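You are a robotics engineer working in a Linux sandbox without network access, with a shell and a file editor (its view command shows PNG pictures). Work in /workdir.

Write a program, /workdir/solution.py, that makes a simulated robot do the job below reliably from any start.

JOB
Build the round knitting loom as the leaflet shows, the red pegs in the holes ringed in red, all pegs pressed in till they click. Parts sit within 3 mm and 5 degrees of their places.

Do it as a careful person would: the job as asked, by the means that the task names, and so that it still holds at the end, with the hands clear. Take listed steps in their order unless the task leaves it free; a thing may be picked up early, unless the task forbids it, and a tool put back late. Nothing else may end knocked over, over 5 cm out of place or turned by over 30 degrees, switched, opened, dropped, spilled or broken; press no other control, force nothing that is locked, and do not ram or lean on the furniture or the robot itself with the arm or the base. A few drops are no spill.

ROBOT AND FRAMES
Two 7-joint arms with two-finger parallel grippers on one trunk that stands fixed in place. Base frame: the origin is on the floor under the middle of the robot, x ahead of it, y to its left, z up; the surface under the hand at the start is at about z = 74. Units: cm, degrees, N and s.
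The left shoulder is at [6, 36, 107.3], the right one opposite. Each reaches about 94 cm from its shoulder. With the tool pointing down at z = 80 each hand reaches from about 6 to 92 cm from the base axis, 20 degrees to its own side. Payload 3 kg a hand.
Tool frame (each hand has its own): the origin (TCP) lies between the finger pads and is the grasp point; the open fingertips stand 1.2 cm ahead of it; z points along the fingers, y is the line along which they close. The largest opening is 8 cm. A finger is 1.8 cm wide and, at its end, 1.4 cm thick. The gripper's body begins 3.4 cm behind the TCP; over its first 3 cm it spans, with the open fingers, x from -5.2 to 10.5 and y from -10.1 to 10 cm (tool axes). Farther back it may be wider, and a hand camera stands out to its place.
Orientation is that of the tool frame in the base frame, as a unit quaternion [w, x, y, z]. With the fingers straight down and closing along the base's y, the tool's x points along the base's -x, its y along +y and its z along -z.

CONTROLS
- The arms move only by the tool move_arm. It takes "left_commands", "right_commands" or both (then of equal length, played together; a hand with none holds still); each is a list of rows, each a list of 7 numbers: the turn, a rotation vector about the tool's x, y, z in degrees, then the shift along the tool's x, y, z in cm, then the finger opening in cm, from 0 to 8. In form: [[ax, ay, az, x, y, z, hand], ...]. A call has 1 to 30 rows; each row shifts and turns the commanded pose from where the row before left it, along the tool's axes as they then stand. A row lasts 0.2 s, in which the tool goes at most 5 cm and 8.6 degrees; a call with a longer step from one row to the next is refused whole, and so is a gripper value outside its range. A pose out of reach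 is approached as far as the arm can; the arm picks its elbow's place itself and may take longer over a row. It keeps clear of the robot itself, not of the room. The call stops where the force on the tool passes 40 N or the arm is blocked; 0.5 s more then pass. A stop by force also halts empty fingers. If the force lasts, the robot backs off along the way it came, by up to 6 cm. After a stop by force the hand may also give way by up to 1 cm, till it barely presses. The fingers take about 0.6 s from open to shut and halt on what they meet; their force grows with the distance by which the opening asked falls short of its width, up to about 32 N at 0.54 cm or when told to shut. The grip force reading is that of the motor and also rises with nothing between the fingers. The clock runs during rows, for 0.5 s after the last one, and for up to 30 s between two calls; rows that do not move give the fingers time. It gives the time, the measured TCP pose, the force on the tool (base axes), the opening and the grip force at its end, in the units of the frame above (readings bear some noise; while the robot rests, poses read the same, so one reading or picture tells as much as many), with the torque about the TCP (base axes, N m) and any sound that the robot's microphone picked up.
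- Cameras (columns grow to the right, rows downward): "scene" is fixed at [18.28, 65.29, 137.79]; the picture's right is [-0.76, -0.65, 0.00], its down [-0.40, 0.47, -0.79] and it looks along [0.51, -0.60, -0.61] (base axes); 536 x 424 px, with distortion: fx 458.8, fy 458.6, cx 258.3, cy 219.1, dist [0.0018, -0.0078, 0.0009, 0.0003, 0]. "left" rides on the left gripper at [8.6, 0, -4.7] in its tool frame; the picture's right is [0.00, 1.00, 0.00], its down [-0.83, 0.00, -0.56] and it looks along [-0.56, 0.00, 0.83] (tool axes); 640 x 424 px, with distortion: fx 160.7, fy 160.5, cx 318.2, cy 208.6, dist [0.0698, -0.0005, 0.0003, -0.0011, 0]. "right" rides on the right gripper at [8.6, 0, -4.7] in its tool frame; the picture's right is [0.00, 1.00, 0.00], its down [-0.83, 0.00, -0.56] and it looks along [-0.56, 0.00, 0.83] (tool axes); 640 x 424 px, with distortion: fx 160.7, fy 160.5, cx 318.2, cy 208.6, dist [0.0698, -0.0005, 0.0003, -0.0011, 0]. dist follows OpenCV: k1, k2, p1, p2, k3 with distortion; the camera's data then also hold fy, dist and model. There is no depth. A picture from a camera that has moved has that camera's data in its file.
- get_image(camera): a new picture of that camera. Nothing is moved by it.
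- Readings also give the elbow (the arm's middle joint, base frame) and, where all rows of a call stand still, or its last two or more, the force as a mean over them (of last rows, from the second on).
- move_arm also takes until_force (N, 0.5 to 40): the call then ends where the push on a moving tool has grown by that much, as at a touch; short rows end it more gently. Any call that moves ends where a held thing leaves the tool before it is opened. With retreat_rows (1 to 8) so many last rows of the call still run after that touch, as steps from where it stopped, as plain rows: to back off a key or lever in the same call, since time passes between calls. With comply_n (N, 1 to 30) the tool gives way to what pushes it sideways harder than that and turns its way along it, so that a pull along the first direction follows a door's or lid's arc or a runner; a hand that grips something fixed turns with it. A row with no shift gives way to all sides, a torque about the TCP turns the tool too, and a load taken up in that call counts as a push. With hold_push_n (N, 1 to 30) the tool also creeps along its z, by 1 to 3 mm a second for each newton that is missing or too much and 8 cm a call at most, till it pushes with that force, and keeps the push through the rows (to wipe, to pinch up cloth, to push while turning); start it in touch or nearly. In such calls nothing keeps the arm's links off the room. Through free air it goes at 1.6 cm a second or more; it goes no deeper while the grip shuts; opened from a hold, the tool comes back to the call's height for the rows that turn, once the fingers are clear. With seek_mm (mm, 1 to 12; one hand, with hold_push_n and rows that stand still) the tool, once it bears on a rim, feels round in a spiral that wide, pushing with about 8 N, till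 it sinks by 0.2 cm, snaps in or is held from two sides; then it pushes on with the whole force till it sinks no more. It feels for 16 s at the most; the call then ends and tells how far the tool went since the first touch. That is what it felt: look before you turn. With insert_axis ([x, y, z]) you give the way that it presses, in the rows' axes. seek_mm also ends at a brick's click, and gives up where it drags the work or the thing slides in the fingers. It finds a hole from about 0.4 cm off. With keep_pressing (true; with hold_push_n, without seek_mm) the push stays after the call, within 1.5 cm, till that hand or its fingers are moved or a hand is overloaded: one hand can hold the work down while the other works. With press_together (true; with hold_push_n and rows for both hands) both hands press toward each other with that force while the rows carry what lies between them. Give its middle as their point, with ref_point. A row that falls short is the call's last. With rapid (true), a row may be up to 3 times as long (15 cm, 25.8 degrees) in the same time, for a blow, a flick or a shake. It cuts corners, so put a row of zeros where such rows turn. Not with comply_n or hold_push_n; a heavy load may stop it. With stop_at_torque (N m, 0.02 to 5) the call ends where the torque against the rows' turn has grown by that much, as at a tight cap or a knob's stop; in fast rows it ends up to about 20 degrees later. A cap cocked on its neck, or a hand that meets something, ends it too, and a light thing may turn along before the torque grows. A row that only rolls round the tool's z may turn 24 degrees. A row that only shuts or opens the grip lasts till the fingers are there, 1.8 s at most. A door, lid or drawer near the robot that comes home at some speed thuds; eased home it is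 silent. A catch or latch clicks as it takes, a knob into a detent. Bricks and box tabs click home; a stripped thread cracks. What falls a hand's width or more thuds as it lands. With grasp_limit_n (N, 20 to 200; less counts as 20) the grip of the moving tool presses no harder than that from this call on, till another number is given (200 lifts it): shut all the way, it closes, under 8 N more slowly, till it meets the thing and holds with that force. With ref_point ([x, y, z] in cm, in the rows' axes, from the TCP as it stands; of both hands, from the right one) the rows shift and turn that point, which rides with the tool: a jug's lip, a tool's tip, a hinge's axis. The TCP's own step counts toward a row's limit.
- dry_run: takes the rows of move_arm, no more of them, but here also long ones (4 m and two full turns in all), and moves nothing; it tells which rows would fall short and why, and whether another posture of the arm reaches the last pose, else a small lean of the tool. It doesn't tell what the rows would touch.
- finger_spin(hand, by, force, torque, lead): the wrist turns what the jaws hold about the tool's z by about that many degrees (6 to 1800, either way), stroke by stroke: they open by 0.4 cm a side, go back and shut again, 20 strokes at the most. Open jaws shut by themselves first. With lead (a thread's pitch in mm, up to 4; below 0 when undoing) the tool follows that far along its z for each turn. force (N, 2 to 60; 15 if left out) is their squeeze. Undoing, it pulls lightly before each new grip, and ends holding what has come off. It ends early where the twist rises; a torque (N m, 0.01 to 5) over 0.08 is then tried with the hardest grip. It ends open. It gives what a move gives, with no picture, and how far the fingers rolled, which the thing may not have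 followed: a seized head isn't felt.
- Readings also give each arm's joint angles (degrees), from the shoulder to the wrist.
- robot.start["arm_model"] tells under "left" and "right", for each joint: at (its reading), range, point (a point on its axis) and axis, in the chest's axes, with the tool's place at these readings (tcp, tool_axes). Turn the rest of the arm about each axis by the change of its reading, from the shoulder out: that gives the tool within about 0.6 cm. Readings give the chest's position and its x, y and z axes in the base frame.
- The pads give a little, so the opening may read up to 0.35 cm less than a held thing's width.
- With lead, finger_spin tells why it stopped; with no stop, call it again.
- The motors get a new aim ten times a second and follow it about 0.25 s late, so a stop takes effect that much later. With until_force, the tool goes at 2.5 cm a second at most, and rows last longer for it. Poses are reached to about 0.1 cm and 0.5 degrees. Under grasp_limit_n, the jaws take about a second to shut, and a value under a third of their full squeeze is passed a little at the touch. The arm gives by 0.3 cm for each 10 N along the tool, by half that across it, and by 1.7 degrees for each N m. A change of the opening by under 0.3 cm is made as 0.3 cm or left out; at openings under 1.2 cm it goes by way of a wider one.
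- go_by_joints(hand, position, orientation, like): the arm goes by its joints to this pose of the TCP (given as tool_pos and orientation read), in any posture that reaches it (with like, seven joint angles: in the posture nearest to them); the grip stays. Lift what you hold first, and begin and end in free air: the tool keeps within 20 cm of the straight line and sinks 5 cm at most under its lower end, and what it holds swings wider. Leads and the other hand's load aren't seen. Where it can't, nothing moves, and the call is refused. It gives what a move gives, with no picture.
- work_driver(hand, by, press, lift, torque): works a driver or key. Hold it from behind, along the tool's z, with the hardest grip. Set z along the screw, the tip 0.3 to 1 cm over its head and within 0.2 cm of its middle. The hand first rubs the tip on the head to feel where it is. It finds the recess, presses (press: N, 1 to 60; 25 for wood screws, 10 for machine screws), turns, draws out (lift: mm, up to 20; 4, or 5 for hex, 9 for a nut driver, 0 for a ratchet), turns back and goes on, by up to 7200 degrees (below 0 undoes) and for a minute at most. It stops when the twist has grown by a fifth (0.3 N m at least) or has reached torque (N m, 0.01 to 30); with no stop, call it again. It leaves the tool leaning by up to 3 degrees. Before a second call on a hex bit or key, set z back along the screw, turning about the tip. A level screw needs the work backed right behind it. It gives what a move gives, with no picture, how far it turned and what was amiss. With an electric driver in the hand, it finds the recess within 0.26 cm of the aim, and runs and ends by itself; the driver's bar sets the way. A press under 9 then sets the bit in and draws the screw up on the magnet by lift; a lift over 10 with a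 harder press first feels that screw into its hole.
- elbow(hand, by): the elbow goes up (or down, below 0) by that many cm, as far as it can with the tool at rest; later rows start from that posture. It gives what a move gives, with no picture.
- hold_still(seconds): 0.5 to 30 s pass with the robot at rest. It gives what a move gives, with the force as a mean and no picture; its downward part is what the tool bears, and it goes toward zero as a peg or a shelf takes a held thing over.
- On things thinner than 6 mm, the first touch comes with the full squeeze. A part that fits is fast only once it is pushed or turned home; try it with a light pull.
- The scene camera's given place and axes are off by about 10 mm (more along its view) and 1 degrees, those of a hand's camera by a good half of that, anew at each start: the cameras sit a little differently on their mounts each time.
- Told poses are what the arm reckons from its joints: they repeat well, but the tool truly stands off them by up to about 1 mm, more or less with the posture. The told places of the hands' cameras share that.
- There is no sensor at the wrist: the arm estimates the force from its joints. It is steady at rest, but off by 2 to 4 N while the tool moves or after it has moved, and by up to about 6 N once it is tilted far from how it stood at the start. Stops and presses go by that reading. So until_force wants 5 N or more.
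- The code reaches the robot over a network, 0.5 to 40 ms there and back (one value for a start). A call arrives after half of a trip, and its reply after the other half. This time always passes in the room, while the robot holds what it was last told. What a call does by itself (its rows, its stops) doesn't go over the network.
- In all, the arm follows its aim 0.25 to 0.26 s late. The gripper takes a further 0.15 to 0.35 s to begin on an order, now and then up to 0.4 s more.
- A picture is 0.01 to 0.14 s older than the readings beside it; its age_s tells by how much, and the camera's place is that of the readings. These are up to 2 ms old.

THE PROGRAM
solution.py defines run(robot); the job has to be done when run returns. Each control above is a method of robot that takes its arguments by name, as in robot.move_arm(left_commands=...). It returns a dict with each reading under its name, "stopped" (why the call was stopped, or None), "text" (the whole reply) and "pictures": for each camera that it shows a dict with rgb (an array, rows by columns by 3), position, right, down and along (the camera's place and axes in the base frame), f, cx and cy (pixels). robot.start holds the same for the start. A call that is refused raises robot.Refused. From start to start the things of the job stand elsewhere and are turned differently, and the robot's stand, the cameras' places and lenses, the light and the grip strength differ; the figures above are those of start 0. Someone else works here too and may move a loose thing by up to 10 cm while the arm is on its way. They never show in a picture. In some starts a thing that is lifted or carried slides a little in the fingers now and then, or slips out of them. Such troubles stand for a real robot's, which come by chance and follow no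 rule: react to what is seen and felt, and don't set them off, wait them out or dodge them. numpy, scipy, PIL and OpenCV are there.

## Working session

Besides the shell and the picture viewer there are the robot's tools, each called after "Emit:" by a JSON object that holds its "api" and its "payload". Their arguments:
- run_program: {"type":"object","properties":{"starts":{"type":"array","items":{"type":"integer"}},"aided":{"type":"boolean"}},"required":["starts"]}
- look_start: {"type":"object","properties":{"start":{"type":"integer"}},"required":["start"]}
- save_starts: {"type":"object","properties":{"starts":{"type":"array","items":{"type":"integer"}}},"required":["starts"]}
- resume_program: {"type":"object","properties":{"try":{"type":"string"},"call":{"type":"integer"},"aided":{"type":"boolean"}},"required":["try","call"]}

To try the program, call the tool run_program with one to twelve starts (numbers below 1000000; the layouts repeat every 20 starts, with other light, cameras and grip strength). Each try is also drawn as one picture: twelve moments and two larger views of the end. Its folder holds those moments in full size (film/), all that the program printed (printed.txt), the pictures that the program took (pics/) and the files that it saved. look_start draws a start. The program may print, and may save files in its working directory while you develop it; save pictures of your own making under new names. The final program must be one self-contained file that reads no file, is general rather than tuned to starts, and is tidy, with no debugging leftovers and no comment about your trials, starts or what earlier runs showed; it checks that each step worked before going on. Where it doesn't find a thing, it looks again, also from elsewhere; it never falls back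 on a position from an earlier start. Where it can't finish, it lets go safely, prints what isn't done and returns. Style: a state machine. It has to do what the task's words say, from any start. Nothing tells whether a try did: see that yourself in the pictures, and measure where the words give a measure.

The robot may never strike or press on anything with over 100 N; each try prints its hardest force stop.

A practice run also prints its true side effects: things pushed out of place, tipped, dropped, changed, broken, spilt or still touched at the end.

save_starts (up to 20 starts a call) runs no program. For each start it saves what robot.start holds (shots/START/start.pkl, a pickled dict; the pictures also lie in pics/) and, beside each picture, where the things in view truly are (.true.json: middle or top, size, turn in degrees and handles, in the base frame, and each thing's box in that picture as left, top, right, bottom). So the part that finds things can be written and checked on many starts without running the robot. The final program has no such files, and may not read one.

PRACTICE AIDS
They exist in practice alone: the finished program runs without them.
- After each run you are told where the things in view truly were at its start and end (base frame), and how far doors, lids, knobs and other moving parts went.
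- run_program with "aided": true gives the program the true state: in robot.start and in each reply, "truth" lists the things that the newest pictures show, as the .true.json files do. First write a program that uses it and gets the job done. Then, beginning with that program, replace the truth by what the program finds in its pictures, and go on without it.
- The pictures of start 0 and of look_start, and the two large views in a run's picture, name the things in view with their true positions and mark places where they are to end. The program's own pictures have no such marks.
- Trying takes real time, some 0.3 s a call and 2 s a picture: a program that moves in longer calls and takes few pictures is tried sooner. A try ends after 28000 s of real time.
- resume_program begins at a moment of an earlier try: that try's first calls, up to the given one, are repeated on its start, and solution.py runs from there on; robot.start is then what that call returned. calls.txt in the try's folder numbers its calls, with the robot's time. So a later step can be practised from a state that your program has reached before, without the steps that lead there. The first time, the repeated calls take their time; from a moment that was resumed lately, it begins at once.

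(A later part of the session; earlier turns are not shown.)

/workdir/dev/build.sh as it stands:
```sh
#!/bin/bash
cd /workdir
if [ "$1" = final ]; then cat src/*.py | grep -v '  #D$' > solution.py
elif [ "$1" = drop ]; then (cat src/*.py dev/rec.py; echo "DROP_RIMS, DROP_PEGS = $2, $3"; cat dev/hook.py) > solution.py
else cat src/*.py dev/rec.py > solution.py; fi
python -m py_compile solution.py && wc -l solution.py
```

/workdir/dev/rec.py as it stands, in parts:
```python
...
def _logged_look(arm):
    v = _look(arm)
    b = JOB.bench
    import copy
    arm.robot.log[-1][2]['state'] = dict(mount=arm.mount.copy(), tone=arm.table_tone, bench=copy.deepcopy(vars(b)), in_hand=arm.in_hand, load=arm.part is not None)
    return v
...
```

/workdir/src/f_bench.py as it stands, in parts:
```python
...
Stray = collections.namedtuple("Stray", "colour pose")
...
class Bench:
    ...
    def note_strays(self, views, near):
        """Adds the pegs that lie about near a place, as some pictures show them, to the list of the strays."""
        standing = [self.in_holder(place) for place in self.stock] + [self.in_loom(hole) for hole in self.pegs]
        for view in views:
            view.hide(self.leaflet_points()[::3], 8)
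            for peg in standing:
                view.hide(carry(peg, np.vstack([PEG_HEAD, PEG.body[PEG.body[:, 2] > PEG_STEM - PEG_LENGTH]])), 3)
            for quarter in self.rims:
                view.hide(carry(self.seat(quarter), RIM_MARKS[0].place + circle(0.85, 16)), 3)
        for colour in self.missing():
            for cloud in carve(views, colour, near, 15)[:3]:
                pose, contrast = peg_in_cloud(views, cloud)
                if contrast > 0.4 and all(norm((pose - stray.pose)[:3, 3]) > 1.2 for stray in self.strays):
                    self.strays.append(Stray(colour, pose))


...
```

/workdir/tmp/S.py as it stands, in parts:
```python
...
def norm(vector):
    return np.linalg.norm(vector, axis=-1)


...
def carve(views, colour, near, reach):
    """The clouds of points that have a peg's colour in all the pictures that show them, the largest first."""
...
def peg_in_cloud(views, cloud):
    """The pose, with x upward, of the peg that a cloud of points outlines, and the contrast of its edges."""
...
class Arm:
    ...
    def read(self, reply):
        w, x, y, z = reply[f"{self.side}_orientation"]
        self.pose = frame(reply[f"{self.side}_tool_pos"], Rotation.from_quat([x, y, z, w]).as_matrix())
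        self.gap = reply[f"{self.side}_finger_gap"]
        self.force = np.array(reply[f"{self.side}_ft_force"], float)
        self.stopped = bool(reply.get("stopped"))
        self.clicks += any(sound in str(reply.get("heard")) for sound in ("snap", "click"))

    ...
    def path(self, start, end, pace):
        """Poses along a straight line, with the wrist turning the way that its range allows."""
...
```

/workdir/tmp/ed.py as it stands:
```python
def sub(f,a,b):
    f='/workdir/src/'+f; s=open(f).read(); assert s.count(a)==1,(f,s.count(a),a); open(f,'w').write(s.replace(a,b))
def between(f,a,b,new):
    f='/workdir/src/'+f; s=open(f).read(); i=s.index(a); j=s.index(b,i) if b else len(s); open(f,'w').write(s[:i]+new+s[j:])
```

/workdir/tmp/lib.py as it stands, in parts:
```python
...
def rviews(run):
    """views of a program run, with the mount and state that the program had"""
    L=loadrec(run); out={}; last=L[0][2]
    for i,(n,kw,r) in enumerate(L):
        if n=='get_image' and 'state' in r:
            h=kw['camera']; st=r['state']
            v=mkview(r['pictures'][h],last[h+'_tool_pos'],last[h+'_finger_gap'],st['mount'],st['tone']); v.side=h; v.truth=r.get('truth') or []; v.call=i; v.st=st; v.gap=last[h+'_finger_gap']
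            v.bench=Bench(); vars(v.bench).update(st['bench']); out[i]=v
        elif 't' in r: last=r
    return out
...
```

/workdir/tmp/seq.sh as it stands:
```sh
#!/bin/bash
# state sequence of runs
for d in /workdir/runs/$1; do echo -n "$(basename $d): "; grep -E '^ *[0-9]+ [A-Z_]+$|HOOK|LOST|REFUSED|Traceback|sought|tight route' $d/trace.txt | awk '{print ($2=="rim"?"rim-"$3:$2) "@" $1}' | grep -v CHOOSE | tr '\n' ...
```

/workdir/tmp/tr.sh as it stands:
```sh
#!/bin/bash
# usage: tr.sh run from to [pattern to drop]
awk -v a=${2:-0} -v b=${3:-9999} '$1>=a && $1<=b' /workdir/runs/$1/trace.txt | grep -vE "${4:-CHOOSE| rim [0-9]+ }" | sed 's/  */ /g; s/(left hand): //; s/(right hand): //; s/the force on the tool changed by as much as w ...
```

```bash
cd /workdir; python - <<'E'
s=open('dev/rec.py').read()
s=s.replace("bench=copy.deepcopy(vars(b))","bench=copy.deepcopy(dict(vars(b), strays=[tuple(x) for x in b.strays]))")
open('dev/rec.py','w').write(s)
s=open('tmp/lib.py').read()
s=s.replace("vars(v.bench).update(st['bench']);","vars(v.bench).update(st['bench']); v.bench.strays=[Stray(*x) for x in v.bench.strays];")
open('tmp/lib.py','w').write(s)
E
cat > tmp/rc.sh <<'E'
#!/bin/bash
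# recovery lines of a run
grep -E 'HOOK|cloud|plan stray|stow|STOW|LOST|FIND_STRAY|FIND_LOOM|PRESS|GIVE|sought|stopped|tight|REFUSED' -A0 /workdir/runs/$1/trace.txt | grep -v '^--' | sed 's/  */ /g; s/(left hand): //; s/(right hand): //; s/the force on the tool changed by as much as w[as]*/force/' | cut -c1-140 | head -${2:-40}
E
chmod +x tmp/rc.sh; for r in 84 85 86 87; do echo == $r; tmp/rc.sh 015_start$r 34; done; ls runs/015_start84 runs/015_start84/pics | head -20
```

```text
== 84
 33 stopped left row 18 the force on the tool changed by as much as [62.83 11.62 77.86] [ 1. -1.1 0. ] 3.87
 34 rim sought 0.14 [-6.1 6.2 9. ] [0.44 0.23]
 111 HOOK dropped peg 4 / 17 [ 65.5 -19.1 88.2]
 112 LOST
 120 FIND_STRAY
 126 cloud 925 [ 65.2 -22.6 77.6] [ 0.44 0.9 -0.06] [0.5, 0.64] [ 65.34 -22.19 77.9 ] [-0.44 -0.9 0.03]
 164 stopped right row 8 the force on the tool changed by as much as [62.87 10.18 81.44] [-1.1 -0.5 1.3] 1.25
 165 stopped right row 3 it sank and bears again, or is held from two [62.86 10.15 80.15] [-0.6 0.7 1.4] 1.25
 165 sought 0.83 [-0.6 0.7 1.4] [0.04 0.04]
 169 plan stray right 50 0 2.2 0.25
 169 plan stray right 50 0 2.2 0.25
 174 STOW_PEG
 174 stow (0, 180)
 191 HOOK dropped peg 2 / 15 [ 61.2 -23.5 88.2]
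 192 LOST
 236 stopped right row 8 the force on the tool changed by as much as [62.82 16.78 81.5 ] [-0.5 0.7 1.4] 1.25
 237 stopped right row 3 it sank and bears again, or is held from two [62.77 16.78 80.09] [ 0.1 -0.6 3.5] 1.25
 237 sought 0.73 [ 0.1 -0.6 3.5] [0.02 0. ]
 291 HOOK dropped peg 6 / 13 [58.9 -2.9 84.4]
 292 LOST
 300 FIND_STRAY
 306 cloud 640 [44.8 -2. 79. ] [ 0.31 -0.48 0.82] [0.26, 0.21] [44.07 -2.12 77.15] [ 0.19 -0.44 0.88]
 306 cloud 428 [ 44.4 -12.1 77.2] [-0.25 -0.55 -0.8 ] [0.16, 0.16] [ 44.25 -12.24 76.78] [0.24 0.56 0.79]
 306 cloud 354 [58.5 -2.5 78.6] [ 0.05 -0.03 1. ] [0.53, 0.38] [58.5 -2.56 77.3 ] [0.01 0.01 1. ]
 306 plan stray right 0 0 2.2 0.0
 306 plan stray right 0 0 2.2 0.0
 311 STOW_PEG
 311 stow (14, 20)
== 85
 49 stopped left row 18 the force on the tool changed by as much as [67.49 16.14 78.1 ] [-1. -0.4 -0.4] 3.89
 50 rim sought -0.22 [-0.3 5.8 6.1] [ 0.32 -0.59]
 106 HOOK dropped peg 2 / 17 [ 63.2 -25.4 88.2]
 107 LOST
 121 stopped right row 7 the force on the tool changed by as much as [59.13 17.23 81.58] [ 0.3 -0.3 0.5] 1.24
 122 stopped right row 3 it sank and bears again, or is held from two [59.12 17.14 80.1 ] [0. 0.1 2.4] 1.24
 122 sought 0.81 [0. 0.1 2.4] [-0.03 0.02]
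 162 HOOK dropped peg 3 / 13 [ 73.2 -16.1 88.2]
 163 LOST
 317 HOOK dropped peg 11 / 16 [68.4 4.9 88.3]
 318 LOST
 326 FIND_STRAY
 332 cloud 721 [76.4 -2.9 75.2] [0.96 0.29 0.03] [0.58, 0.45] [75.8 -3.17 75.02] [0.95 0.31 0.08]
 360 FIND_STRAY
 366 cloud 699 [76.4 -2.9 75.2] [0.96 0.29 0.02] [0.57, 0.45] [75.83 -3.19 74.97] [0.95 0.31 0.07]
 366 FIND_STRAY
 372 cloud 874 [76.4 -2.9 75.6] [ 0.96 0.28 -0.05] [0.56, 0.43] [75.81 -3.17 74.99] [0.95 0.31 0.06]
 372 FIND_STRAY
 378 cloud 627 [76.2 -3. 75.1] [ 0.96 0.29 -0.01] [0.58, 0.46] [75.78 -3.15 75.09] [0.95 0.32 0.07]
 378 FIND_STRAY
 384 cloud 725 [76.3 -3. 75.2] [0.96 0.29 0.02] [0.57, 0.45] [75.78 -3.18 75.07] [0.95 0.31 0.06]
 384 FIND_STRAY
 390 cloud 896 [76.4 -2.9 75.6] [ 0.96 0.27 -0.09] [0.56, 0.43] [75.78 -3.17 75.11] [0.95 0.31 0.06]
 390 FIND_STRAY
 396 cloud 634 [76.2 -3. 75.1] [ 0.96 0.29 -0.01] [0.58, 0.46] [75.8 -3.14 75.03] [0.95 0.32 0.07]
 396 FIND_STRAY
 402 cloud 711 [76.4 -3. 75.2] [0.96 0.29 0.03] [0.58, 0.44] [75.78 -3.18 75.04] [0.95 0.31 0.07]
 402 FIND_STRAY
 408 cloud 890 [76.4 -2.9 75.6] [ 0.96 0.28 -0.05] [0.57, 0.43] [75.8 -3.18 75.01] [0.95 0.31 0.05]
 408 GIVE_UP
== 86
 118 stopped right row 7 the force on the tool changed by as much as [69.45 -1.24 81.55] [-1.7 0. -0.4] 1.2
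 119 stopped right row 3 it sank and bears again, or is held from two [69.42 -1.28 80.19] [-0.7 2.2 2.1] 1.2
 119 sought 0.86 [-0.7 2.2 2.1] [-0.03 -0.04]
 173 HOOK dropped peg 3 / 12 [ 65.7 -28. 86.3]
 174 LOST
 182 FIND_STRAY
 188 cloud 1090 [ 65.8 -26.9 77.6] [ 0.37 0.92 -0.16] [0.41, 0.54] [ 65.86 -26.66 77.81] [-0.35 -0.94 0.06]
 188 cloud 901 [ 51.3 -35.7 80. ] [-0.19 -0.55 -0.81] [0.14, 0.13] [ 52.35 -35.52 80.05] [-0.28 -0.63 -0.72]
 188 plan stray right 78 0 1.7 0.0
 188 plan stray right 78 0 1.7 0.0
 193 STOW_PEG
 193 stow (2, 170)
 242 stopped right row 7 the force on the tool changed by as much as [61.11 2.98 81.66] [-0.7 0.8 1.7] 1.23
 243 stopped right row 3 it sank and bears again, or is held from two [61.22 2.91 80.15] [0.9 0.9 2.6] 1.23
 243 sought 0.8 [0.9 0.9 2.6] [ 0.11 -0.02]
 325 HOOK dropped peg 17 / 22 [ 65.6 -16.6 86.3]
 326 LOST
 334 FIND_STRAY
 340 cloud 936 [ 51.2 -25.6 80.2] [-0.02 -0.97 -0.22] [0.12, 0.13] [ 50.99 -25.02 79.82] [0.07 0.96 0.26]
 340 cloud 569 [ 60.9 -23.5 75. ] [ 0.99 0.17 -0.03] [0.45, 0.58] [ 61.8 -23.34 74.86] [-0.99 -0.16 0.07]
 340 cloud 136 [ 51.2 -17.7 79.8] [ 0.41 -0.29 0.87] [0.2, 0.18] [ 51.74 -18.23 78.91] [ 0.51 -0.22 0.83]
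 362 HOOK dropped peg 1 / 8 [ 79.7 -26.4 84.2]
 363 LOST
 371 FIND_STRAY
 389 cloud 652 [ 61. -23.4 75. ] [ 0.98 0.18 -0.02] [0.37, 0.43] [ 61.86 -23.36 74.88] [-0.98 -0.15 0.11]
 417 FIND_STRAY
 435 cloud 663 [ 61. -23.4 75. ] [ 0.98 0.17 -0.02] [0.37, 0.43] [ 61.85 -23.33 74.85] [-0.98 -0.14 0.12]
 435 FIND_STRAY
 441 cloud 825 [ 90.6 -38. 78.4] [ 0.29 -0.2 -0.94] [0.27, 0.23] [ 89.77 -38.5 78.86] [ 0.28 -0.28 -0.92]
 453 cloud 663 [ 61.1 -23.4 75. ] [ 0.98 0.18 -0.01] [0.35, 0.42] [ 61.85 -23.37 74.79] [-0.99 -0.15 0.09]
 453 FIND_STRAY
 471 cloud 679 [ 60.9 -23.5 75. ] [ 0.98 0.19 -0.01] [0.38, 0.47] [ 61.85 -23.29 74.88] [-0.99 -0.12 0.12]
 471 FIND_STRAY
 489 cloud 670 [ 61. -23.4 75. ] [ 0.98 0.18 -0.01] [0.37, 0.43] [ 61.86 -23.37 74.87] [-0.98 -0.15 0.11]
== 87
 89 stopped left row 9 force [65.31 32.5 77.06] [-0.3 -0.7 -1.1] 3.89
 146 HOOK dropped peg 8 / 12 [64.1 -9.1 86.7]
 147 LOST
 155 FIND_STRAY
 179 cloud 131 [69.6 3.9 75.3] [-0.08 0.98 0.15] [0.46, 0.44] [69.96 3.47 75.11] [-0.11 0.99 0.06]
 217 stopped right row 7 the force on the tool changed by as much as [66.13 12.47 81.69] [0.2 0.1 0.9] 1.22
 218 stopped right row 3 it sank and bears again, or is held from two [66.03 12.31 80.17] [3. 0.2 1.5] 1.22
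 218 sought 0.86 [3. 0.2 1.5] [-0.15 -0.04]
 244 HOOK dropped peg 5 / 13 [ 68.9 -15.9 85. ]
 245 LOST
 253 FIND_STRAY
 259 cloud 1766 [ 55. -25.8 78.5] [0.33 0.22 0.92] [0.14, 0.14] [ 55.44 -24.95 78.75] [-0.43 -0.46 -0.77]
 259 cloud 819 [ 65.1 -14. 75.3] [0.01 1. 0. ] [0.61, 0.47] [ 65.19 -14.53 74.86] [-0.01 1. 0.08]
 271 cloud 194 [63.4 9. 76.1] [ 0.37 -0.62 0.69] [0.33, 0.33] [64.5 9.08 76.53] [-0.5 0.6 -0.62]
 271 cloud 687 [ 65.5 -13.5 75.6] [-0.1 -0.95 -0.29] [0.29, 0.33] [ 65.42 -14.55 74.82] [-0.01 1. 0.04]
 277 cloud 2430 [50.6 -2.5 76.2] [-0.29 0.58 -0.76] [0.22, 0.21] [50.18 -2.12 76.7 ] [-0.36 0.53 -0.77]
 277 cloud 878 [ 65.1 -13.7 75.3] [ 0.05 -0.99 -0.16] [0.38, 0.52] [ 65.29 -14.46 74.75] [0.01 1. 0.03]
 277 cloud 159 [50.6 10.3 79.5] [ 0.21 -0.73 0.65] [0.23, 0.23] [51.16 10.12 77.78] [ 0.3 -0.68 0.67]
 283 cloud 1872 [ 43.2 -14.9 76.8] [ 0.31 -0.47 0.83] [0.25, 0.26] [ 42.89 -15.28 77.35] [-0.42 0.44 -0.79]
 283 cloud 1230 [ 64.6 -14.2 75.5] [ 0.14 0.98 -0.12] [0.61, 0.48] [ 65.11 -14.43 74.83] [0. 1. 0.02]
 283 cloud 132 [ 39.1 -21. 79.8] [ 0.61 -0.17 0.77] [0.22, 0.22] [ 40.04 -20.31 78.69] [ 0.53 -0.14 0.84]
 289 cloud 539 [ 64.6 -16.1 75.9] [-0.45 -0.2 0.87] [0.38, 0.43] [ 64.48 -17.49 76.33] [ 0.36 0.33 -0.87]
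 325 HOOK dropped peg 10 / 14 [61.8 -6.5 86.1]
 326 LOST
 334 FIND_STRAY
 340 cloud 1922 [50.9 -6.6 76.2] [-0.32 0.53 -0.79] [0.22, 0.22] [50.67 -6.41 75.65] [ 0.32 -0.65 0.69]
 340 cloud 884 [ 65. -13.9 75.4] [ 0.04 -0.99 -0.14] [0.42, 0.6] [ 65.22 -14.51 74.87] [-0.02 1. 0.07]
 340 cloud 818 [60.4 -9.8 75.5] [0.24 0.95 0.19] [0.48, 0.61] [60.54 -9.35 75.57] [-0.22 -0.95 -0.2 ]
 346 cloud 120 [67.1 6.7 77.5] [ 0.17 -0.71 0.69] [0.32, 0.35] [67.1 6.67 77.9 ] [-0.13 0.71 -0.69]
 346 cloud 664 [ 65.4 -13.9 75.4] [-0.01 -0.99 -0.11] [0.34, 0.43] [ 65.38 -14.58 74.82] [-0.01 1. 0.04]
 358 cloud 2177 [45.2 5.6 75.9] [-0.32 0.71 -0.62] [0.22, 0.21] [45.37 5.62 76.5 ] [-0.31 0.71 -0.63]
 358 cloud 385 [59.4 -6.9 77.6] [-0.73 0.12 0.68] [0.29, 0.32] [58.52 -6.03 77.91] [ 0.62 -0.15 -0.77]
 364 cloud 1403 [60.4 -9.3 75.8] [ 0.36 0.92 -0.11] [0.47, 0.6] [60.46 -9.27 75.56] [-0.21 -0.95 -0.22]
 364 cloud 1300 [ 64.6 -14.3 75.6] [-0.25 -0.94 0.25] [0.43, 0.57] [ 64.81 -14.31 75.19] [ 0.14 0.98 -0.12]
runs/015_start84:
calls.txt
film
film.png
pics
printed.txt
rec.pkl
solution.py
trace.txt

runs/015_start84/pics:
000_left.json
000_left.png
000_right.json
000_right.png
000_scene.json
000_scene.png
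003_left.json
003_left.png
006_left.json
```

```bash
cd /workdir; tmp/tr.sh 015_start84 22 39; echo; tmp/tr.sh 015_start85 38 55; grep -h 'rim height' runs/01[345]*/trace.txt | awk '{printf "%s ", $4}'; echo; grep -h 'calib' runs/015_start8[45]/trace.txt
```

```text
 23 rim at 6 [51.74 43.83 76.84] [-0.01 0.01 1. ] 179 grip 0.0 [-0. 0. -0.1] [ 0. -0. 0.]
 26 gripped 3.9 [-0.1 -0.2 0.9] [0.02 0.05 0.05]
 28 SEAT_RIM
 30 follow 9 / 11 [54.55 12.96 75.67] -8.6
 32 follow 10 / 10 [54.53 12.96 75.7 ] -8.6
 33 stopped left row 18 the force on the tool changed by as much as [62.83 11.62 77.86] [ 1. -1.1 0. ] 3.87
 33 rim height 0.61 [ 1. -1.1 0. ] [-0.01 -0.03]
 34 rim sought 0.14 [-6.1 6.2 9. ] [0.44 0.23]
 38 follow 17 / 17 [54.97 13.31 75.69] -10.3
 38 rim seated 6 [0.02 0.02 0.01] 0.04
 38 PICK_RIM
 38 plan rim 0.3

 39 rim at 6 [62.94 38.83 76.79] [-0. -0. 1.] -1 grip 0.0 [-0. 0. -0.1] [ 0. -0. 0.]
 42 gripped 3.89 [-0.4 -0.1 0.4] [ 0.06 0.01 -0.02]
 44 SEAT_RIM
 46 follow 11 / 12 [60.98 10.71 75.69] 130.3
 48 follow 3 / 4 [60.93 10.72 75.68] 130.3
 49 stopped left row 18 the force on the tool changed by as much as [67.49 16.14 78.1 ] [-1. -0.4 -0.4] 3.89
 49 rim height 0.93 [-1. -0.4 -0.4] [ 0.02 -0.02]
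 50 rim sought -0.22 [-0.3 5.8 6.1] [ 0.32 -0.59]
 54 follow 19 / 20 [61.49 10.61 75.67] 129.2
 54 rim seated 6 [-0. 0. -0.06] 0.08
 54 PICK_RIM
 54 plan rim 0.5
-0.02 0.04 0.03 0.04 0.05 -0.02 0.04 -0.03 0.1 0.08 0.08 0.05 0.07 0.1 0.03 0.03 0.08 -0.04 0.05 0.04 0.04 0.01 0.04 0.08 0.03 0.03 0.04 0.61 -0.04 0.06 0.05 0.02 0.93 0.03 0.02 0.06 0.01 0.05 0.11 0.01 -0.01 -0.04 -0.02 
   9    calib [ 0.09 -0.   -0.19 -0.42 -0.11  0.26] [0.18 0.29 0.63]
  16    calib [-0.14  0.12  0.13 -0.68 -0.15  0.46] [0.21 0.33 0.49]
   9    calib [ 0.43 -0.15  0.35 -0.14 -0.07  0.46] [0.27 0.35 0.88]
  16    calib [ 0.21  0.11 -0.39 -0.57  0.11  0.32] [0.34 0.44 1.03]
```

```bash
cd /workdir; python - <<'E'
import sys; sys.path.insert(0,'tmp')
from ed import *
sub('f_bench.py','''            for cloud in carve(views, colour, near, 15)[:3]:
                pose, contrast = peg_in_cloud(views, cloud)
                if contrast > 0.4 and all(norm((pose - stray.pose)[:3, 3]) > 1.2 for stray in self.strays):
''','''            for cloud in [cloud for cloud in carve(views, colour, near, 15) if cloud[:, 0].mean() > self.edge][:3]:
                pose, contrast = peg_in_cloud(views, cloud)
                if contrast > 0.44 and all(norm((pose - stray.pose)[:3, 3]) > 2.5 for stray in self.strays):
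''')
E
dev/build.sh
```

```text
1768 solution.py
```

Emit:
{"api": "run_program", "payload": {"starts": [100,101,102,103,104,105,106,107,108,109,110,111], "aided": true}}

```text
start 100: the program ran to its end; ended at 531 s after 326 calls; force stops 0; side effects: none; picture: runs/016_start100/film.png
truly, at the start (base frame, cm): loom base ring middle [66.0, 5.8, 75.4], turned -121.0 degrees; quarter rim middle [54.2, 36.6, 76.0], turned -95.0 degrees; quarter rim middle [61.2, 36.0, 76.0], turned -95.0 degrees; quarter rim middle [68.2, 35.5, 76.0], turned -95.0 degrees; quarter rim middle [82.0, 41.1, 75.7], turned 153.0 degrees; loom peg middle [60.9, -16.8, 77.9], turned -93.0 degrees; loom peg middle [65.7, -17.1, 77.9], turned -93.0 degrees; loom peg middle [70.5, -17.4, 77.9], turned -93.0 degrees; loom peg middle [75.3, -17.7, 77.9], turned -93.0 degrees; loom peg middle [75.0, -22.5, 77.9], turned -93.0 degrees; loom peg middle [60.6, -21.6, 77.9], turned -93.0 degrees; loom peg middle [65.4, -21.9, 77.9], turned -93.0 degrees; loom peg middle [70.2, -22.2, 77.9], turned -93.0 degrees; loom peg middle [69.9, -27.0, 77.9], turned -93.0 degrees; loom peg middle [74.7, -27.3, 77.9], turned -93.0 degrees; loom peg middle [60.3, -26.4, 77.9], turned -93.0 degrees
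truly, at the end (base frame, cm): loom base ring middle [62.8, 5.0, 75.4], turned -120.0 degrees; quarter rim middle [69.3, 1.3, 76.5], turned -120.0 degrees; quarter rim middle [66.5, 11.5, 76.5], turned -30.0 degrees; quarter rim middle [59.0, -1.6, 76.5], turned 150.0 degrees; quarter rim middle [56.2, 8.7, 76.5], turned 60.0 degrees; loom peg middle [70.4, 8.8, 78.2], turned -74.0 degrees; loom peg middle [54.3, 4.4, 78.2], turned -16.0 degrees; loom peg middle [63.4, -3.5, 78.1], turned 56.0 degrees; loom peg middle [71.3, 5.6, 78.2], turned -34.0 degrees; loom peg middle [66.6, -2.6, 78.2], turned -74.0 degrees; loom peg middle [62.2, 13.5, 78.2], turned -113.0 degrees; loom peg middle [54.7, 7.7, 78.1], turned -44.0 degrees; loom peg middle [60.1, -3.1, 78.2], turned -44.0 degrees; loom peg middle [55.2, 1.2, 78.2], turned -64.0 degrees; loom peg middle [70.9, 2.3, 78.2], turned -53.0 degrees; loom peg middle [65.5, 13.1, 78.2], turned -45.0 degrees
 326 Done: the loom is built.

start 101: the program ran to its end; ended at 520 s after 324 calls; force stops 0; side effects: none; picture: runs/016_start101/film.png
truly, at the start (base frame, cm): loom base ring middle [70.8, -6.3, 75.4], turned 178.0 degrees; quarter rim middle [55.5, 29.3, 76.0], turned -84.0 degrees; quarter rim middle [62.5, 30.0, 76.0], turned -84.0 degrees; quarter rim middle [69.4, 30.7, 76.0], turned -84.0 degrees; quarter rim middle [84.9, 34.6, 75.5], turned -18.0 degrees; loom peg middle [59.0, -24.0, 77.9], turned -86.0 degrees; loom peg middle [63.8, -23.7, 77.9], turned -86.0 degrees; loom peg middle [68.6, -23.4, 77.9], turned -86.0 degrees; loom peg middle [73.3, -23.1, 77.9], turned -86.0 degrees; loom peg middle [73.7, -27.9, 77.9], turned -86.0 degrees; loom peg middle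 [59.3, -28.8, 77.9], turned -86.0 degrees; loom peg middle [64.1, -28.5, 77.9], turned -86.0 degrees; loom peg middle [68.9, -28.2, 77.9], turned -86.0 degrees; loom peg middle [69.2, -33.0, 77.9], turned -86.0 degrees; loom peg middle [74.0, -32.7, 77.9], turned -86.0 degrees; loom peg middle [59.6, -33.6, 77.9], turned -86.0 degrees
truly, at the end (base frame, cm): loom base ring middle [65.1, -1.3, 75.4], turned 176.0 degrees; quarter rim middle [64.6, -8.8, 76.5], turned 176.0 degrees; quarter rim middle [72.6, -1.8, 76.5], turned -94.0 degrees; quarter rim middle [65.6, 6.3, 76.5], turned -4.0 degrees; quarter rim middle [57.6, -0.8, 76.5], turned 86.0 degrees; loom peg middle [71.8, -6.5, 78.2], turned -80.0 degrees; loom peg middle [60.9, 6.1, 78.2], turned -45.0 degrees; loom peg middle [57.7, -5.5, 78.1], turned 54.0 degrees; loom peg middle [69.3, -8.7, 78.1], turned 143.0 degrees; loom peg middle [59.9, -8.0, 78.2], turned -67.0 degrees; loom peg middle [73.5, -0.2, 78.2], turned -67.0 degrees; loom peg middle [64.0, 7.1, 78.1], turned -23.0 degrees; loom peg middle [56.9, 1.0, 78.2], turned -26.0 degrees; loom peg middle [58.4, 3.9, 78.2], turned -57.0 degrees; loom peg middle [62.8, -9.5, 78.1], turned -16.0 degrees; loom peg middle [73.3, -3.5, 78.2], turned -68.0 degrees
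 324 Done: the loom is built.

start 102: the program ran to its end; ended at 540 s after 329 calls; force stops 0; side effects: none; picture: runs/016_start102/film.png
truly, at the start (base frame, cm): loom base ring middle [61.5, -2.0, 75.4], turned -5.0 degrees; quarter rim middle [55.0, 26.5, 76.0], turned -90.0 degrees; quarter rim middle [62.0, 26.5, 76.0], turned -90.0 degrees; quarter rim middle [69.0, 26.5, 76.0], turned -90.0 degrees; quarter rim middle [81.0, 32.9, 75.9], turned -10.0 degrees; loom peg middle [58.8, -21.9, 77.9], turned -89.0 degrees; loom peg middle [63.6, -21.7, 77.9], turned -89.0 degrees; loom peg middle [68.4, -21.6, 77.9], turned -89.0 degrees; loom peg middle [73.2, -21.5, 77.9], turned -89.0 degrees; loom peg middle [73.3, -26.3, 77.9], turned -89.0 degrees; loom peg middle [58.9, -26.7, 77.9], turned -89.0 degrees; loom peg middle [63.7, -26.5, 77.9], turned -89.0 degrees; loom peg middle [68.5, -26.4, 77.9], turned -89.0 degrees; loom peg middle [68.6, -31.2, 77.9], turned -89.0 degrees; loom peg middle [73.4, -31.1, 77.9], turned -89.0 degrees; loom peg middle [59.0, -31.5, 77.9], turned -89.0 degrees
truly, at the end (base frame, cm): loom base ring middle [61.7, -0.9, 75.4], turned -4.0 degrees; quarter rim middle [69.2, -1.5, 76.5], turned -94.0 degrees; quarter rim middle [62.3, 6.6, 76.5], turned -4.0 degrees; quarter rim middle [61.1, -8.5, 76.5], turned 176.0 degrees; quarter rim middle [54.2, -0.4, 76.5], turned 86.0 degrees; loom peg middle [68.4, -6.2, 78.2], turned -80.0 degrees; loom peg middle [57.5, 6.5, 78.1], turned -39.0 degrees; loom peg middle [54.3, -5.1, 78.1], turned -119.0 degrees; loom peg middle [65.9, -8.3, 78.1], turned 141.0 degrees; loom peg middle [56.5, -7.6, 78.2], turned -68.0 degrees; loom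 peg middle [69.1, 3.2, 78.2], turned -21.0 degrees; loom peg middle [60.7, 7.5, 78.2], turned -18.0 degrees; loom peg middle [55.0, 4.3, 78.1], turned -48.0 degrees; loom peg middle [62.8, -9.4, 78.2], turned -139.0 degrees; loom peg middle [70.2, 0.1, 78.2], turned -18.0 degrees; loom peg middle [64.0, 7.3, 78.2], turned -29.0 degrees
 329 Done: the loom is built.

start 103: the program ran to its end; ended at 592 s after 351 calls; force stops 0; side effects: none; picture: runs/016_start103/film.png
truly, at the start (base frame, cm): loom base ring middle [77.9, 2.4, 75.4], turned -12.0 degrees; quarter rim middle [65.7, 33.4, 76.0], turned -96.0 degrees; quarter rim middle [72.7, 32.6, 76.0], turned -96.0 degrees; quarter rim middle [79.7, 31.9, 76.0], turned -96.0 degrees; quarter rim middle [87.8, 33.7, 76.0], turned -90.0 degrees; loom peg middle [70.3, -15.8, 77.9], turned -89.0 degrees; loom peg middle [75.1, -15.7, 77.9], turned -89.0 degrees; loom peg middle [79.9, -15.6, 77.9], turned -89.0 degrees; loom peg middle [84.7, -15.5, 77.9], turned -89.0 degrees; loom peg middle [84.8, -20.3, 77.9], turned -89.0 degrees; loom peg middle [70.4, -20.6, 77.9], turned -89.0 degrees; loom peg middle [75.2, -20.5, 77.9], turned -89.0 degrees; loom peg middle [80.0, -20.4, 77.9], turned -89.0 degrees; loom peg middle [80.1, -25.2, 77.9], turned -89.0 degrees; loom peg middle [84.9, -25.1, 77.9], turned -89.0 degrees; loom peg middle [70.5, -25.4, 77.9], turned -89.0 degrees
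truly, at the end (base frame, cm): loom base ring middle [65.1, 1.3, 75.4], turned -11.0 degrees; quarter rim middle [72.6, -0.2, 76.5], turned -101.0 degrees; quarter rim middle [66.6, 8.7, 76.5], turned -11.0 degrees; quarter rim middle [63.7, -6.2, 76.5], turned 169.0 degrees; quarter rim middle [57.7, 2.7, 76.5], turned 79.0 degrees; loom peg middle [71.1, -4.8, 78.2], turned -79.0 degrees; loom peg middle [61.9, 9.1, 78.2], turned -119.0 degrees; loom peg middle [57.3, -2.0, 78.2], turned 51.0 degrees; loom peg middle [68.4, -6.6, 78.1], turned 111.0 degrees; loom peg middle [59.1, -4.8, 78.2], turned -68.0 degrees; loom peg middle [73.0, 4.5, 78.2], turned -68.0 degrees; loom peg middle [65.1, 9.8, 78.2], turned -26.0 degrees; loom peg middle [56.6, 1.3, 78.2], turned -129.0 degrees; loom peg middle [59.1, 7.3, 78.2], turned -58.0 degrees; loom peg middle [65.1, -7.2, 78.1], turned -79.0 degrees; loom peg middle [73.6, 1.3, 78.1], turned -97.0 degrees
 351 Done: the loom is built.

start 104: the program ran to its end; ended at 531 s after 318 calls; force stops 1, the hardest at 40 N; side effects: none; picture: runs/016_start104/film.png
truly, at the start (base frame, cm): loom base ring middle [54.6, 13.0, 75.4], turned -9.0 degrees; quarter rim middle [52.8, 43.9, 76.0], turned 89.0 degrees; quarter rim middle [62.0, 41.5, 76.0], turned -90.0 degrees; quarter rim middle [69.0, 41.5, 76.0], turned -90.0 degrees; quarter rim middle [81.4, 49.5, 75.8], turned 35.0 degrees; loom peg middle [59.4, -9.2, 77.9], turned -82.0 degrees; loom peg middle [64.2, -8.6, 77.9], turned -82.0 degrees; loom peg middle [68.9, -7.9, 77.9], turned -82.0 degrees; loom peg middle [73.7, -7.3, 77.9], turned -82.0 degrees; loom peg middle [74.3, -12.0, 77.9], turned -82.0 degrees;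 loom peg middle [60.1, -14.0, 77.9], turned -82.0 degrees; loom peg middle [64.8, -13.3, 77.9], turned -82.0 degrees; loom peg middle [69.6, -12.7, 77.9], turned -82.0 degrees; loom peg middle [70.2, -17.4, 77.9], turned -82.0 degrees; loom peg middle [75.0, -16.8, 77.9], turned -82.0 degrees; loom peg middle [60.7, -18.7, 77.9], turned -82.0 degrees
truly, at the end (base frame, cm): loom base ring middle [55.2, 12.9, 75.4], turned -12.0 degrees; quarter rim middle [62.6, 11.3, 76.5], turned -102.0 degrees; quarter rim middle [56.8, 20.3, 76.5], turned -12.0 degrees; quarter rim middle [53.7, 5.5, 76.5], turned 168.0 degrees; quarter rim middle [47.8, 14.4, 76.5], turned 78.0 degrees; loom peg middle [61.2, 6.8, 78.2], turned -72.0 degrees; loom peg middle [52.1, 20.8, 78.2], turned -33.0 degrees; loom peg middle [47.3, 9.7, 78.1], turned -112.0 degrees; loom peg middle [58.4, 5.0, 78.2], turned 167.0 degrees; loom peg middle [49.1, 6.9, 78.1], turned -52.0 degrees; loom peg middle [63.1, 16.0, 78.2], turned -52.0 degrees; loom peg middle [55.3, 21.4, 78.2], turned -31.0 degrees; loom peg middle [46.7, 13.0, 78.2], turned -23.0 degrees; loom peg middle [55.1, 4.4, 78.1], turned -26.0 degrees; loom peg middle [63.7, 12.8, 78.2], turned -62.0 degrees; loom peg middle [58.6, 20.7, 78.2], turned -32.0 degrees
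 318 Done: the loom is built.

start 105: the program ran to its end; ended at 525 s after 338 calls; force stops 0; side effects: none; picture: runs/016_start105/film.png
truly, at the start (base frame, cm): loom base ring middle [61.0, 10.6, 75.4], turned -49.0 degrees; quarter rim middle [52.5, 47.2, 76.0], turned -114.0 degrees; quarter rim middle [62.0, 38.9, 76.0], turned -91.0 degrees; quarter rim middle [69.0, 38.8, 76.0], turned -91.0 degrees; quarter rim middle [82.1, 42.4, 75.7], turned -13.0 degrees; loom peg middle [59.1, -10.6, 77.9], turned -92.0 degrees; loom peg middle [63.9, -10.8, 77.9], turned -92.0 degrees; loom peg middle [68.7, -11.0, 77.9], turned -92.0 degrees; loom peg middle [73.5, -11.2, 77.9], turned -92.0 degrees; loom peg middle [73.3, -16.0, 77.9], turned -92.0 degrees; loom peg middle [58.9, -15.4, 77.9], turned -92.0 degrees; loom peg middle [63.7, -15.6, 77.9], turned -92.0 degrees; loom peg middle [68.5, -15.8, 77.9], turned -92.0 degrees; loom peg middle [68.3, -20.6, 77.9], turned -92.0 degrees; loom peg middle [73.1, -20.8, 77.9], turned -92.0 degrees; loom peg middle [58.7, -20.2, 77.9], turned -92.0 degrees
truly, at the end (base frame, cm): loom base ring middle [59.4, 9.1, 75.4], turned -50.0 degrees; quarter rim middle [64.3, 3.3, 76.5], turned -140.0 degrees; quarter rim middle [65.2, 14.0, 76.5], turned -50.0 degrees; quarter rim middle [54.6, 14.9, 76.5], turned 40.0 degrees; quarter rim middle [53.7, 4.2, 76.5], turned 130.0 degrees; loom peg middle [51.0, 8.2, 78.2], turned -73.0 degrees; loom peg middle [63.6, 1.7, 78.2], turned -132.0 degrees; loom peg middle [67.6, 6.8, 78.2], turned 147.0 degrees; loom peg middle [61.8, 17.3, 78.2], turned -93.0 degrees; loom peg middle [67.9, 10.1, 78.1], turned -72.0 degrees; loom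 peg middle [54.1, 2.5, 78.2], turned -52.0 degrees; loom peg middle [66.1, 3.8, 78.2], turned -51.0 degrees; loom peg middle [60.4, 0.7, 78.1], turned -73.0 degrees; loom peg middle [64.7, 15.8, 78.2], turned -43.0 degrees; loom peg middle [52.8, 14.4, 78.2], turned -43.0 degrees; loom peg middle [52.0, 5.0, 78.2], turned -112.0 degrees
 338 Done: the loom is built.

start 106: the program ran to its end; ended at 497 s after 315 calls; force stops 0; side effects: none; picture: runs/016_start106/film.png
truly, at the start (base frame, cm): loom base ring middle [62.2, -6.0, 75.4], turned -117.0 degrees; quarter rim middle [59.4, 22.8, 76.0], turned -80.0 degrees; quarter rim middle [66.3, 24.0, 76.0], turned -80.0 degrees; quarter rim middle [73.2, 25.2, 76.0], turned -80.0 degrees; quarter rim middle [80.1, 26.4, 76.0], turned -80.0 degrees; loom peg middle [65.5, -26.8, 77.9], turned -88.0 degrees; loom peg middle [70.3, -26.7, 77.9], turned -88.0 degrees; loom peg middle [75.1, -26.6, 77.9], turned -88.0 degrees; loom peg middle [79.9, -26.4, 77.9], turned -88.0 degrees; loom peg middle [80.0, -31.2, 77.9], turned -88.0 degrees; loom peg middle [65.6, -31.6, 77.9], turned -88.0 degrees; loom peg middle [70.4, -31.5, 77.9], turned -88.0 degrees; loom peg middle [75.2, -31.3, 77.9], turned -88.0 degrees; loom peg middle [75.4, -36.1, 77.9], turned -88.0 degrees; loom peg middle [80.2, -36.0, 77.9], turned -88.0 degrees; loom peg middle [65.8, -36.4, 77.9], turned -88.0 degrees
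truly, at the end (base frame, cm): loom base ring middle [62.2, -5.9, 75.4], turned -118.0 degrees; quarter rim middle [68.9, -9.4, 76.5], turned -118.0 degrees; quarter rim middle [65.7, 0.8, 76.5], turned -28.0 degrees; quarter rim middle [58.7, -12.6, 76.5], turned 152.0 degrees; quarter rim middle [55.5, -2.4, 76.5], turned 62.0 degrees; loom peg middle [69.7, -1.8, 78.2], turned -68.0 degrees; loom peg middle [53.8, -6.8, 78.1], turned -18.0 degrees; loom peg middle [59.8, -14.1, 78.1], turned -48.0 degrees; loom peg middle [70.4, -8.3, 78.1], turned -49.0 degrees; loom peg middle [66.3, -13.4, 78.1], turned -68.0 degrees; loom peg middle [67.5, 0.7, 78.2], turned -58.0 degrees; loom peg middle [56.9, -12.5, 78.1], turned -109.0 degrees; loom peg middle [54.7, -10.0, 78.2], turned -58.0 degrees; loom peg middle [68.8, -11.2, 78.1], turned -68.0 degrees; loom peg middle [64.6, 2.3, 78.2], turned -38.0 degrees; loom peg middle [58.1, 1.6, 78.2], turned -48.0 degrees
 315 Done: the loom is built.

start 107: the program ran to its end; ended at 562 s after 349 calls; force stops 0; side effects: none; picture: runs/016_start107/film.png
truly, at the start (base frame, cm): loom base ring middle [75.5, 6.6, 75.4], turned -116.0 degrees; quarter rim middle [62.0, 34.8, 76.0], turned -94.0 degrees; quarter rim middle [69.0, 34.4, 76.0], turned -94.0 degrees; quarter rim middle [75.9, 33.9, 76.0], turned -94.0 degrees; quarter rim middle [92.1, 37.2, 75.4], turned 37.0 degrees; loom peg middle [70.1, -16.6, 77.9], turned -96.0 degrees; loom peg middle [74.9, -17.1, 77.9], turned -96.0 degrees; loom peg middle [79.6, -17.5, 77.9], turned -96.0 degrees; loom peg middle [84.4, -18.0, 77.9], turned -96.0 degrees; loom peg middle [83.9, -22.8, 77.9], turned -96.0 degrees; loom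 peg middle [69.6, -21.4, 77.9], turned -96.0 degrees; loom peg middle [74.4, -21.8, 77.9], turned -96.0 degrees; loom peg middle [79.2, -22.3, 77.9], turned -96.0 degrees; loom peg middle [78.7, -27.1, 77.9], turned -96.0 degrees; loom peg middle [83.5, -27.6, 77.9], turned -96.0 degrees; loom peg middle [69.1, -26.1, 77.9], turned -96.0 degrees
truly, at the end (base frame, cm): loom base ring middle [64.9, 1.4, 75.4], turned -116.0 degrees; quarter rim middle [61.6, -5.4, 76.5], turned 154.0 degrees; quarter rim middle [71.7, -1.9, 76.5], turned -116.0 degrees; quarter rim middle [68.2, 8.2, 76.5], turned -26.0 degrees; quarter rim middle [58.1, 4.7, 76.5], turned 64.0 degrees; loom peg middle [72.2, 5.7, 78.2], turned -77.0 degrees; loom peg middle [56.5, 0.2, 78.2], turned -146.0 degrees; loom peg middle [66.1, -7.0, 78.1], turned 45.0 degrees; loom peg middle [73.3, 2.6, 78.2], turned -175.0 degrees; loom peg middle [69.2, -5.9, 78.1], turned -76.0 degrees; loom peg middle [63.7, 9.8, 78.2], turned -57.0 degrees; loom peg middle [56.7, 3.6, 78.2], turned -36.0 degrees; loom peg middle [62.8, -6.8, 78.2], turned -46.0 degrees; loom peg middle [57.6, -2.9, 78.2], turned -66.0 degrees; loom peg middle [73.1, -0.7, 78.1], turned -46.0 degrees; loom peg middle [67.0, 9.7, 78.2], turned -36.0 degrees
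 349 Done: the loom is built.

start 108: the program ran to its end; ended at 523 s after 326 calls; force stops 0; side effects: none; picture: runs/016_start108/film.png
truly, at the start (base frame, cm): loom base ring middle [59.2, 0.5, 75.4], turned -75.0 degrees; quarter rim middle [52.1, 32.6, 76.0], turned -79.0 degrees; quarter rim middle [59.0, 33.9, 76.0], turned -79.0 degrees; quarter rim middle [65.9, 35.2, 76.0], turned -79.0 degrees; quarter rim middle [81.9, 37.9, 75.5], turned 16.0 degrees; loom peg middle [59.9, -18.5, 77.9], turned -90.0 degrees; loom peg middle [64.7, -18.5, 77.9], turned -90.0 degrees; loom peg middle [69.5, -18.5, 77.9], turned -90.0 degrees; loom peg middle [74.3, -18.5, 77.9], turned -90.0 degrees; loom peg middle [74.3, -23.3, 77.9], turned -90.0 degrees; loom peg middle [59.9, -23.3, 77.9], turned -90.0 degrees; loom peg middle [64.7, -23.3, 77.9], turned -90.0 degrees; loom peg middle [69.5, -23.3, 77.9], turned -90.0 degrees; loom peg middle [69.5, -28.1, 77.9], turned -90.0 degrees; loom peg middle [74.3, -28.1, 77.9], turned -90.0 degrees; loom peg middle [59.9, -28.1, 77.9], turned -90.0 degrees
truly, at the end (base frame, cm): loom base ring middle [58.6, 3.0, 75.4], turned -75.0 degrees; quarter rim middle [65.9, 4.9, 76.5], turned -76.0 degrees; quarter rim middle [60.5, -4.3, 76.5], turned -165.0 degrees; quarter rim middle [56.7, 10.3, 76.5], turned 14.0 degrees; quarter rim middle [51.3, 1.1, 76.5], turned 105.0 degrees; loom peg middle [61.4, 11.0, 78.1], turned -70.0 degrees; loom peg middle [53.0, -3.3, 78.1], turned -50.0 degrees; loom peg middle [65.0, -2.6, 78.1], turned 140.0 degrees; loom peg middle [64.3, 9.4, 78.2], turned -9.0 degrees; loom peg middle [66.6, 0.2, 78.2], turned -70.0 degrees; loom peg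 middle [52.3, 8.7, 78.2], turned -31.0 degrees; loom peg middle [51.0, -0.7, 78.1], turned -61.0 degrees; loom peg middle [62.3, -4.6, 78.2], turned -50.0 degrees; loom peg middle [55.8, -5.0, 78.2], turned -69.0 degrees; loom peg middle [66.3, 6.7, 78.1], turned -40.0 degrees; loom peg middle [54.9, 10.7, 78.2], turned -61.0 degrees
 326 Done: the loom is built.

start 109: the program ran to its end; ended at 562 s after 348 calls; force stops 0; side effects: none; picture: runs/016_start109/film.png
truly, at the start (base frame, cm): loom base ring middle [76.4, 11.0, 75.4], turned -86.0 degrees; quarter rim middle [62.8, 33.2, 76.0], turned -94.0 degrees; quarter rim middle [72.4, 40.0, 76.0], turned -94.0 degrees; quarter rim middle [79.4, 39.4, 76.0], turned -94.0 degrees; quarter rim middle [90.0, 42.2, 76.0], turned 84.0 degrees; loom peg middle [68.6, -13.8, 77.9], turned -83.0 degrees; loom peg middle [73.4, -13.2, 77.9], turned -83.0 degrees; loom peg middle [78.2, -12.6, 77.9], turned -83.0 degrees; loom peg middle [82.9, -12.0, 77.9], turned -83.0 degrees; loom peg middle [83.5, -16.8, 77.9], turned -83.0 degrees; loom peg middle [69.2, -18.6, 77.9], turned -83.0 degrees; loom peg middle [74.0, -18.0, 77.9], turned -83.0 degrees; loom peg middle [78.8, -17.4, 77.9], turned -83.0 degrees; loom peg middle [79.4, -22.2, 77.9], turned -83.0 degrees; loom peg middle [84.1, -21.6, 77.9], turned -83.0 degrees; loom peg middle [69.8, -23.4, 77.9], turned -83.0 degrees
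truly, at the end (base frame, cm): loom base ring middle [65.3, 1.4, 75.4], turned -87.0 degrees; quarter rim middle [72.9, 1.8, 76.5], turned -87.0 degrees; quarter rim middle [65.7, -6.1, 76.5], turned -177.0 degrees; quarter rim middle [64.9, 8.9, 76.5], turned 3.0 degrees; quarter rim middle [57.8, 1.0, 76.5], turned 93.0 degrees; loom peg middle [69.6, 8.7, 78.2], turned -64.0 degrees; loom peg middle [58.5, -3.7, 78.2], turned -44.0 degrees; loom peg middle [70.4, -5.4, 78.2], turned -82.0 degrees; loom peg middle [72.1, 6.5, 78.2], turned -143.0 degrees; loom peg middle [72.6, -2.9, 78.2], turned -73.0 degrees; loom peg middle [60.2, 8.2, 78.2], turned -43.0 degrees; loom peg middle [57.1, -0.7, 78.2], turned -103.0 degrees; loom peg middle [67.4, -6.8, 78.1], turned -173.0 degrees; loom peg middle [61.0, -5.9, 78.2], turned -62.0 degrees; loom peg middle [73.6, 3.5, 78.2], turned -32.0 degrees; loom peg middle [63.2, 9.6, 78.2], turned -53.0 degrees
 348 Done: the loom is built.

start 110: the program ran to its end; ended at 539 s after 337 calls; force stops 0; side effects: none; picture: runs/016_start110/film.png
truly, at the start (base frame, cm): loom base ring middle [57.3, 5.3, 75.4], turned 137.0 degrees; quarter rim middle [53.4, 41.7, 76.0], turned -89.0 degrees; quarter rim middle [61.3, 33.3, 76.0], turned -92.0 degrees; quarter rim middle [68.3, 33.1, 76.0], turned -92.0 degrees; quarter rim middle [84.1, 35.3, 75.5], turned -38.0 degrees; loom peg middle [58.9, -18.3, 77.9], turned -79.0 degrees; loom peg middle [63.6, -17.3, 77.9], turned -79.0 degrees; loom peg middle [68.3, -16.4, 77.9], turned -79.0 degrees; loom peg middle [73.0, -15.4, 77.9], turned -79.0 degrees; loom peg middle [73.9, -20.1, 77.9], turned -79.0 degrees; loom peg middle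 [59.8, -23.0, 77.9], turned -79.0 degrees; loom peg middle [64.5, -22.0, 77.9], turned -79.0 degrees; loom peg middle [69.2, -21.1, 77.9], turned -79.0 degrees; loom peg middle [70.2, -25.8, 77.9], turned -79.0 degrees; loom peg middle [74.9, -24.8, 77.9], turned -79.0 degrees; loom peg middle [60.7, -27.7, 77.9], turned -79.0 degrees
truly, at the end (base frame, cm): loom base ring middle [57.3, 5.3, 75.4], turned 137.0 degrees; quarter rim middle [62.8, 0.2, 76.5], turned -133.0 degrees; quarter rim middle [62.4, 10.9, 76.5], turned -43.0 degrees; quarter rim middle [52.2, -0.2, 76.5], turned 137.0 degrees; quarter rim middle [51.8, 10.5, 76.5], turned 47.0 degrees; loom peg middle [55.3, 13.6, 78.1], turned -49.0 degrees; loom peg middle [56.0, -3.1, 78.1], turned 62.0 degrees; loom peg middle [64.6, 0.9, 78.2], turned -49.0 degrees; loom peg middle [61.8, 12.6, 78.1], turned -38.0 degrees; loom peg middle [65.6, 7.3, 78.2], turned -58.0 degrees; loom peg middle [52.3, 12.2, 78.2], turned -58.0 degrees; loom peg middle [50.4, 0.3, 78.1], turned -78.0 degrees; loom peg middle [62.3, -1.5, 78.1], turned -109.0 degrees; loom peg middle [59.3, -2.9, 78.2], turned -59.0 degrees; loom peg middle [64.2, 10.3, 78.2], turned -18.0 degrees; loom peg middle [50.1, 9.8, 78.1], turned -19.0 degrees
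 337 Done: the loom is built.

start 111: the program ran to its end; ended at 526 s after 323 calls; force stops 0; side effects: none; picture: runs/016_start111/film.png
truly, at the start (base frame, cm): loom base ring middle [66.3, 5.1, 75.4], turned 28.0 degrees; quarter rim middle [56.9, 35.0, 76.0], turned -95.0 degrees; quarter rim middle [63.9, 34.4, 76.0], turned -95.0 degrees; quarter rim middle [70.9, 33.9, 76.0], turned -95.0 degrees; quarter rim middle [83.1, 41.2, 75.9], turned -56.0 degrees; loom peg middle [63.8, -16.1, 77.9], turned -86.0 degrees; loom peg middle [68.6, -15.8, 77.9], turned -86.0 degrees; loom peg middle [73.3, -15.5, 77.9], turned -86.0 degrees; loom peg middle [78.1, -15.2, 77.9], turned -86.0 degrees; loom peg middle [78.5, -19.9, 77.9], turned -86.0 degrees; loom peg middle [64.1, -20.9, 77.9], turned -86.0 degrees; loom peg middle [68.9, -20.6, 77.9], turned -86.0 degrees; loom peg middle [73.7, -20.3, 77.9], turned -86.0 degrees; loom peg middle [74.0, -25.1, 77.9], turned -86.0 degrees; loom peg middle [78.8, -24.7, 77.9], turned -86.0 degrees; loom peg middle [64.4, -25.7, 77.9], turned -86.0 degrees
truly, at the end (base frame, cm): loom base ring middle [63.2, 4.1, 75.4], turned 28.0 degrees; quarter rim middle [69.9, 7.7, 76.5], turned -62.0 degrees; quarter rim middle [66.7, -2.6, 76.5], turned -152.0 degrees; quarter rim middle [59.7, 10.8, 76.5], turned 28.0 degrees; quarter rim middle [56.5, 0.6, 76.5], turned 118.0 degrees; loom peg middle [71.6, 3.2, 78.2], turned -78.0 degrees; loom peg middle [55.7, 8.2, 78.1], turned 54.0 degrees; loom peg middle [59.1, -3.3, 78.2], turned 164.0 degrees; loom peg middle [70.7, 0.1, 78.2], turned -26.0 degrees; loom peg middle [62.3, -4.3, 78.2], turned -66.0 degrees; loom peg middle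 [67.2, 11.6, 78.2], turned -126.0 degrees; loom peg middle [57.8, 10.7, 78.2], turned -137.0 degrees; loom peg middle [56.6, -1.2, 78.1], turned -46.0 degrees; loom peg middle [54.7, 5.0, 78.2], turned -57.0 degrees; loom peg middle [68.5, -2.5, 78.2], turned -46.0 degrees; loom peg middle [69.8, 9.5, 78.1], turned -56.0 degrees
 323 Done: the loom is built.
```

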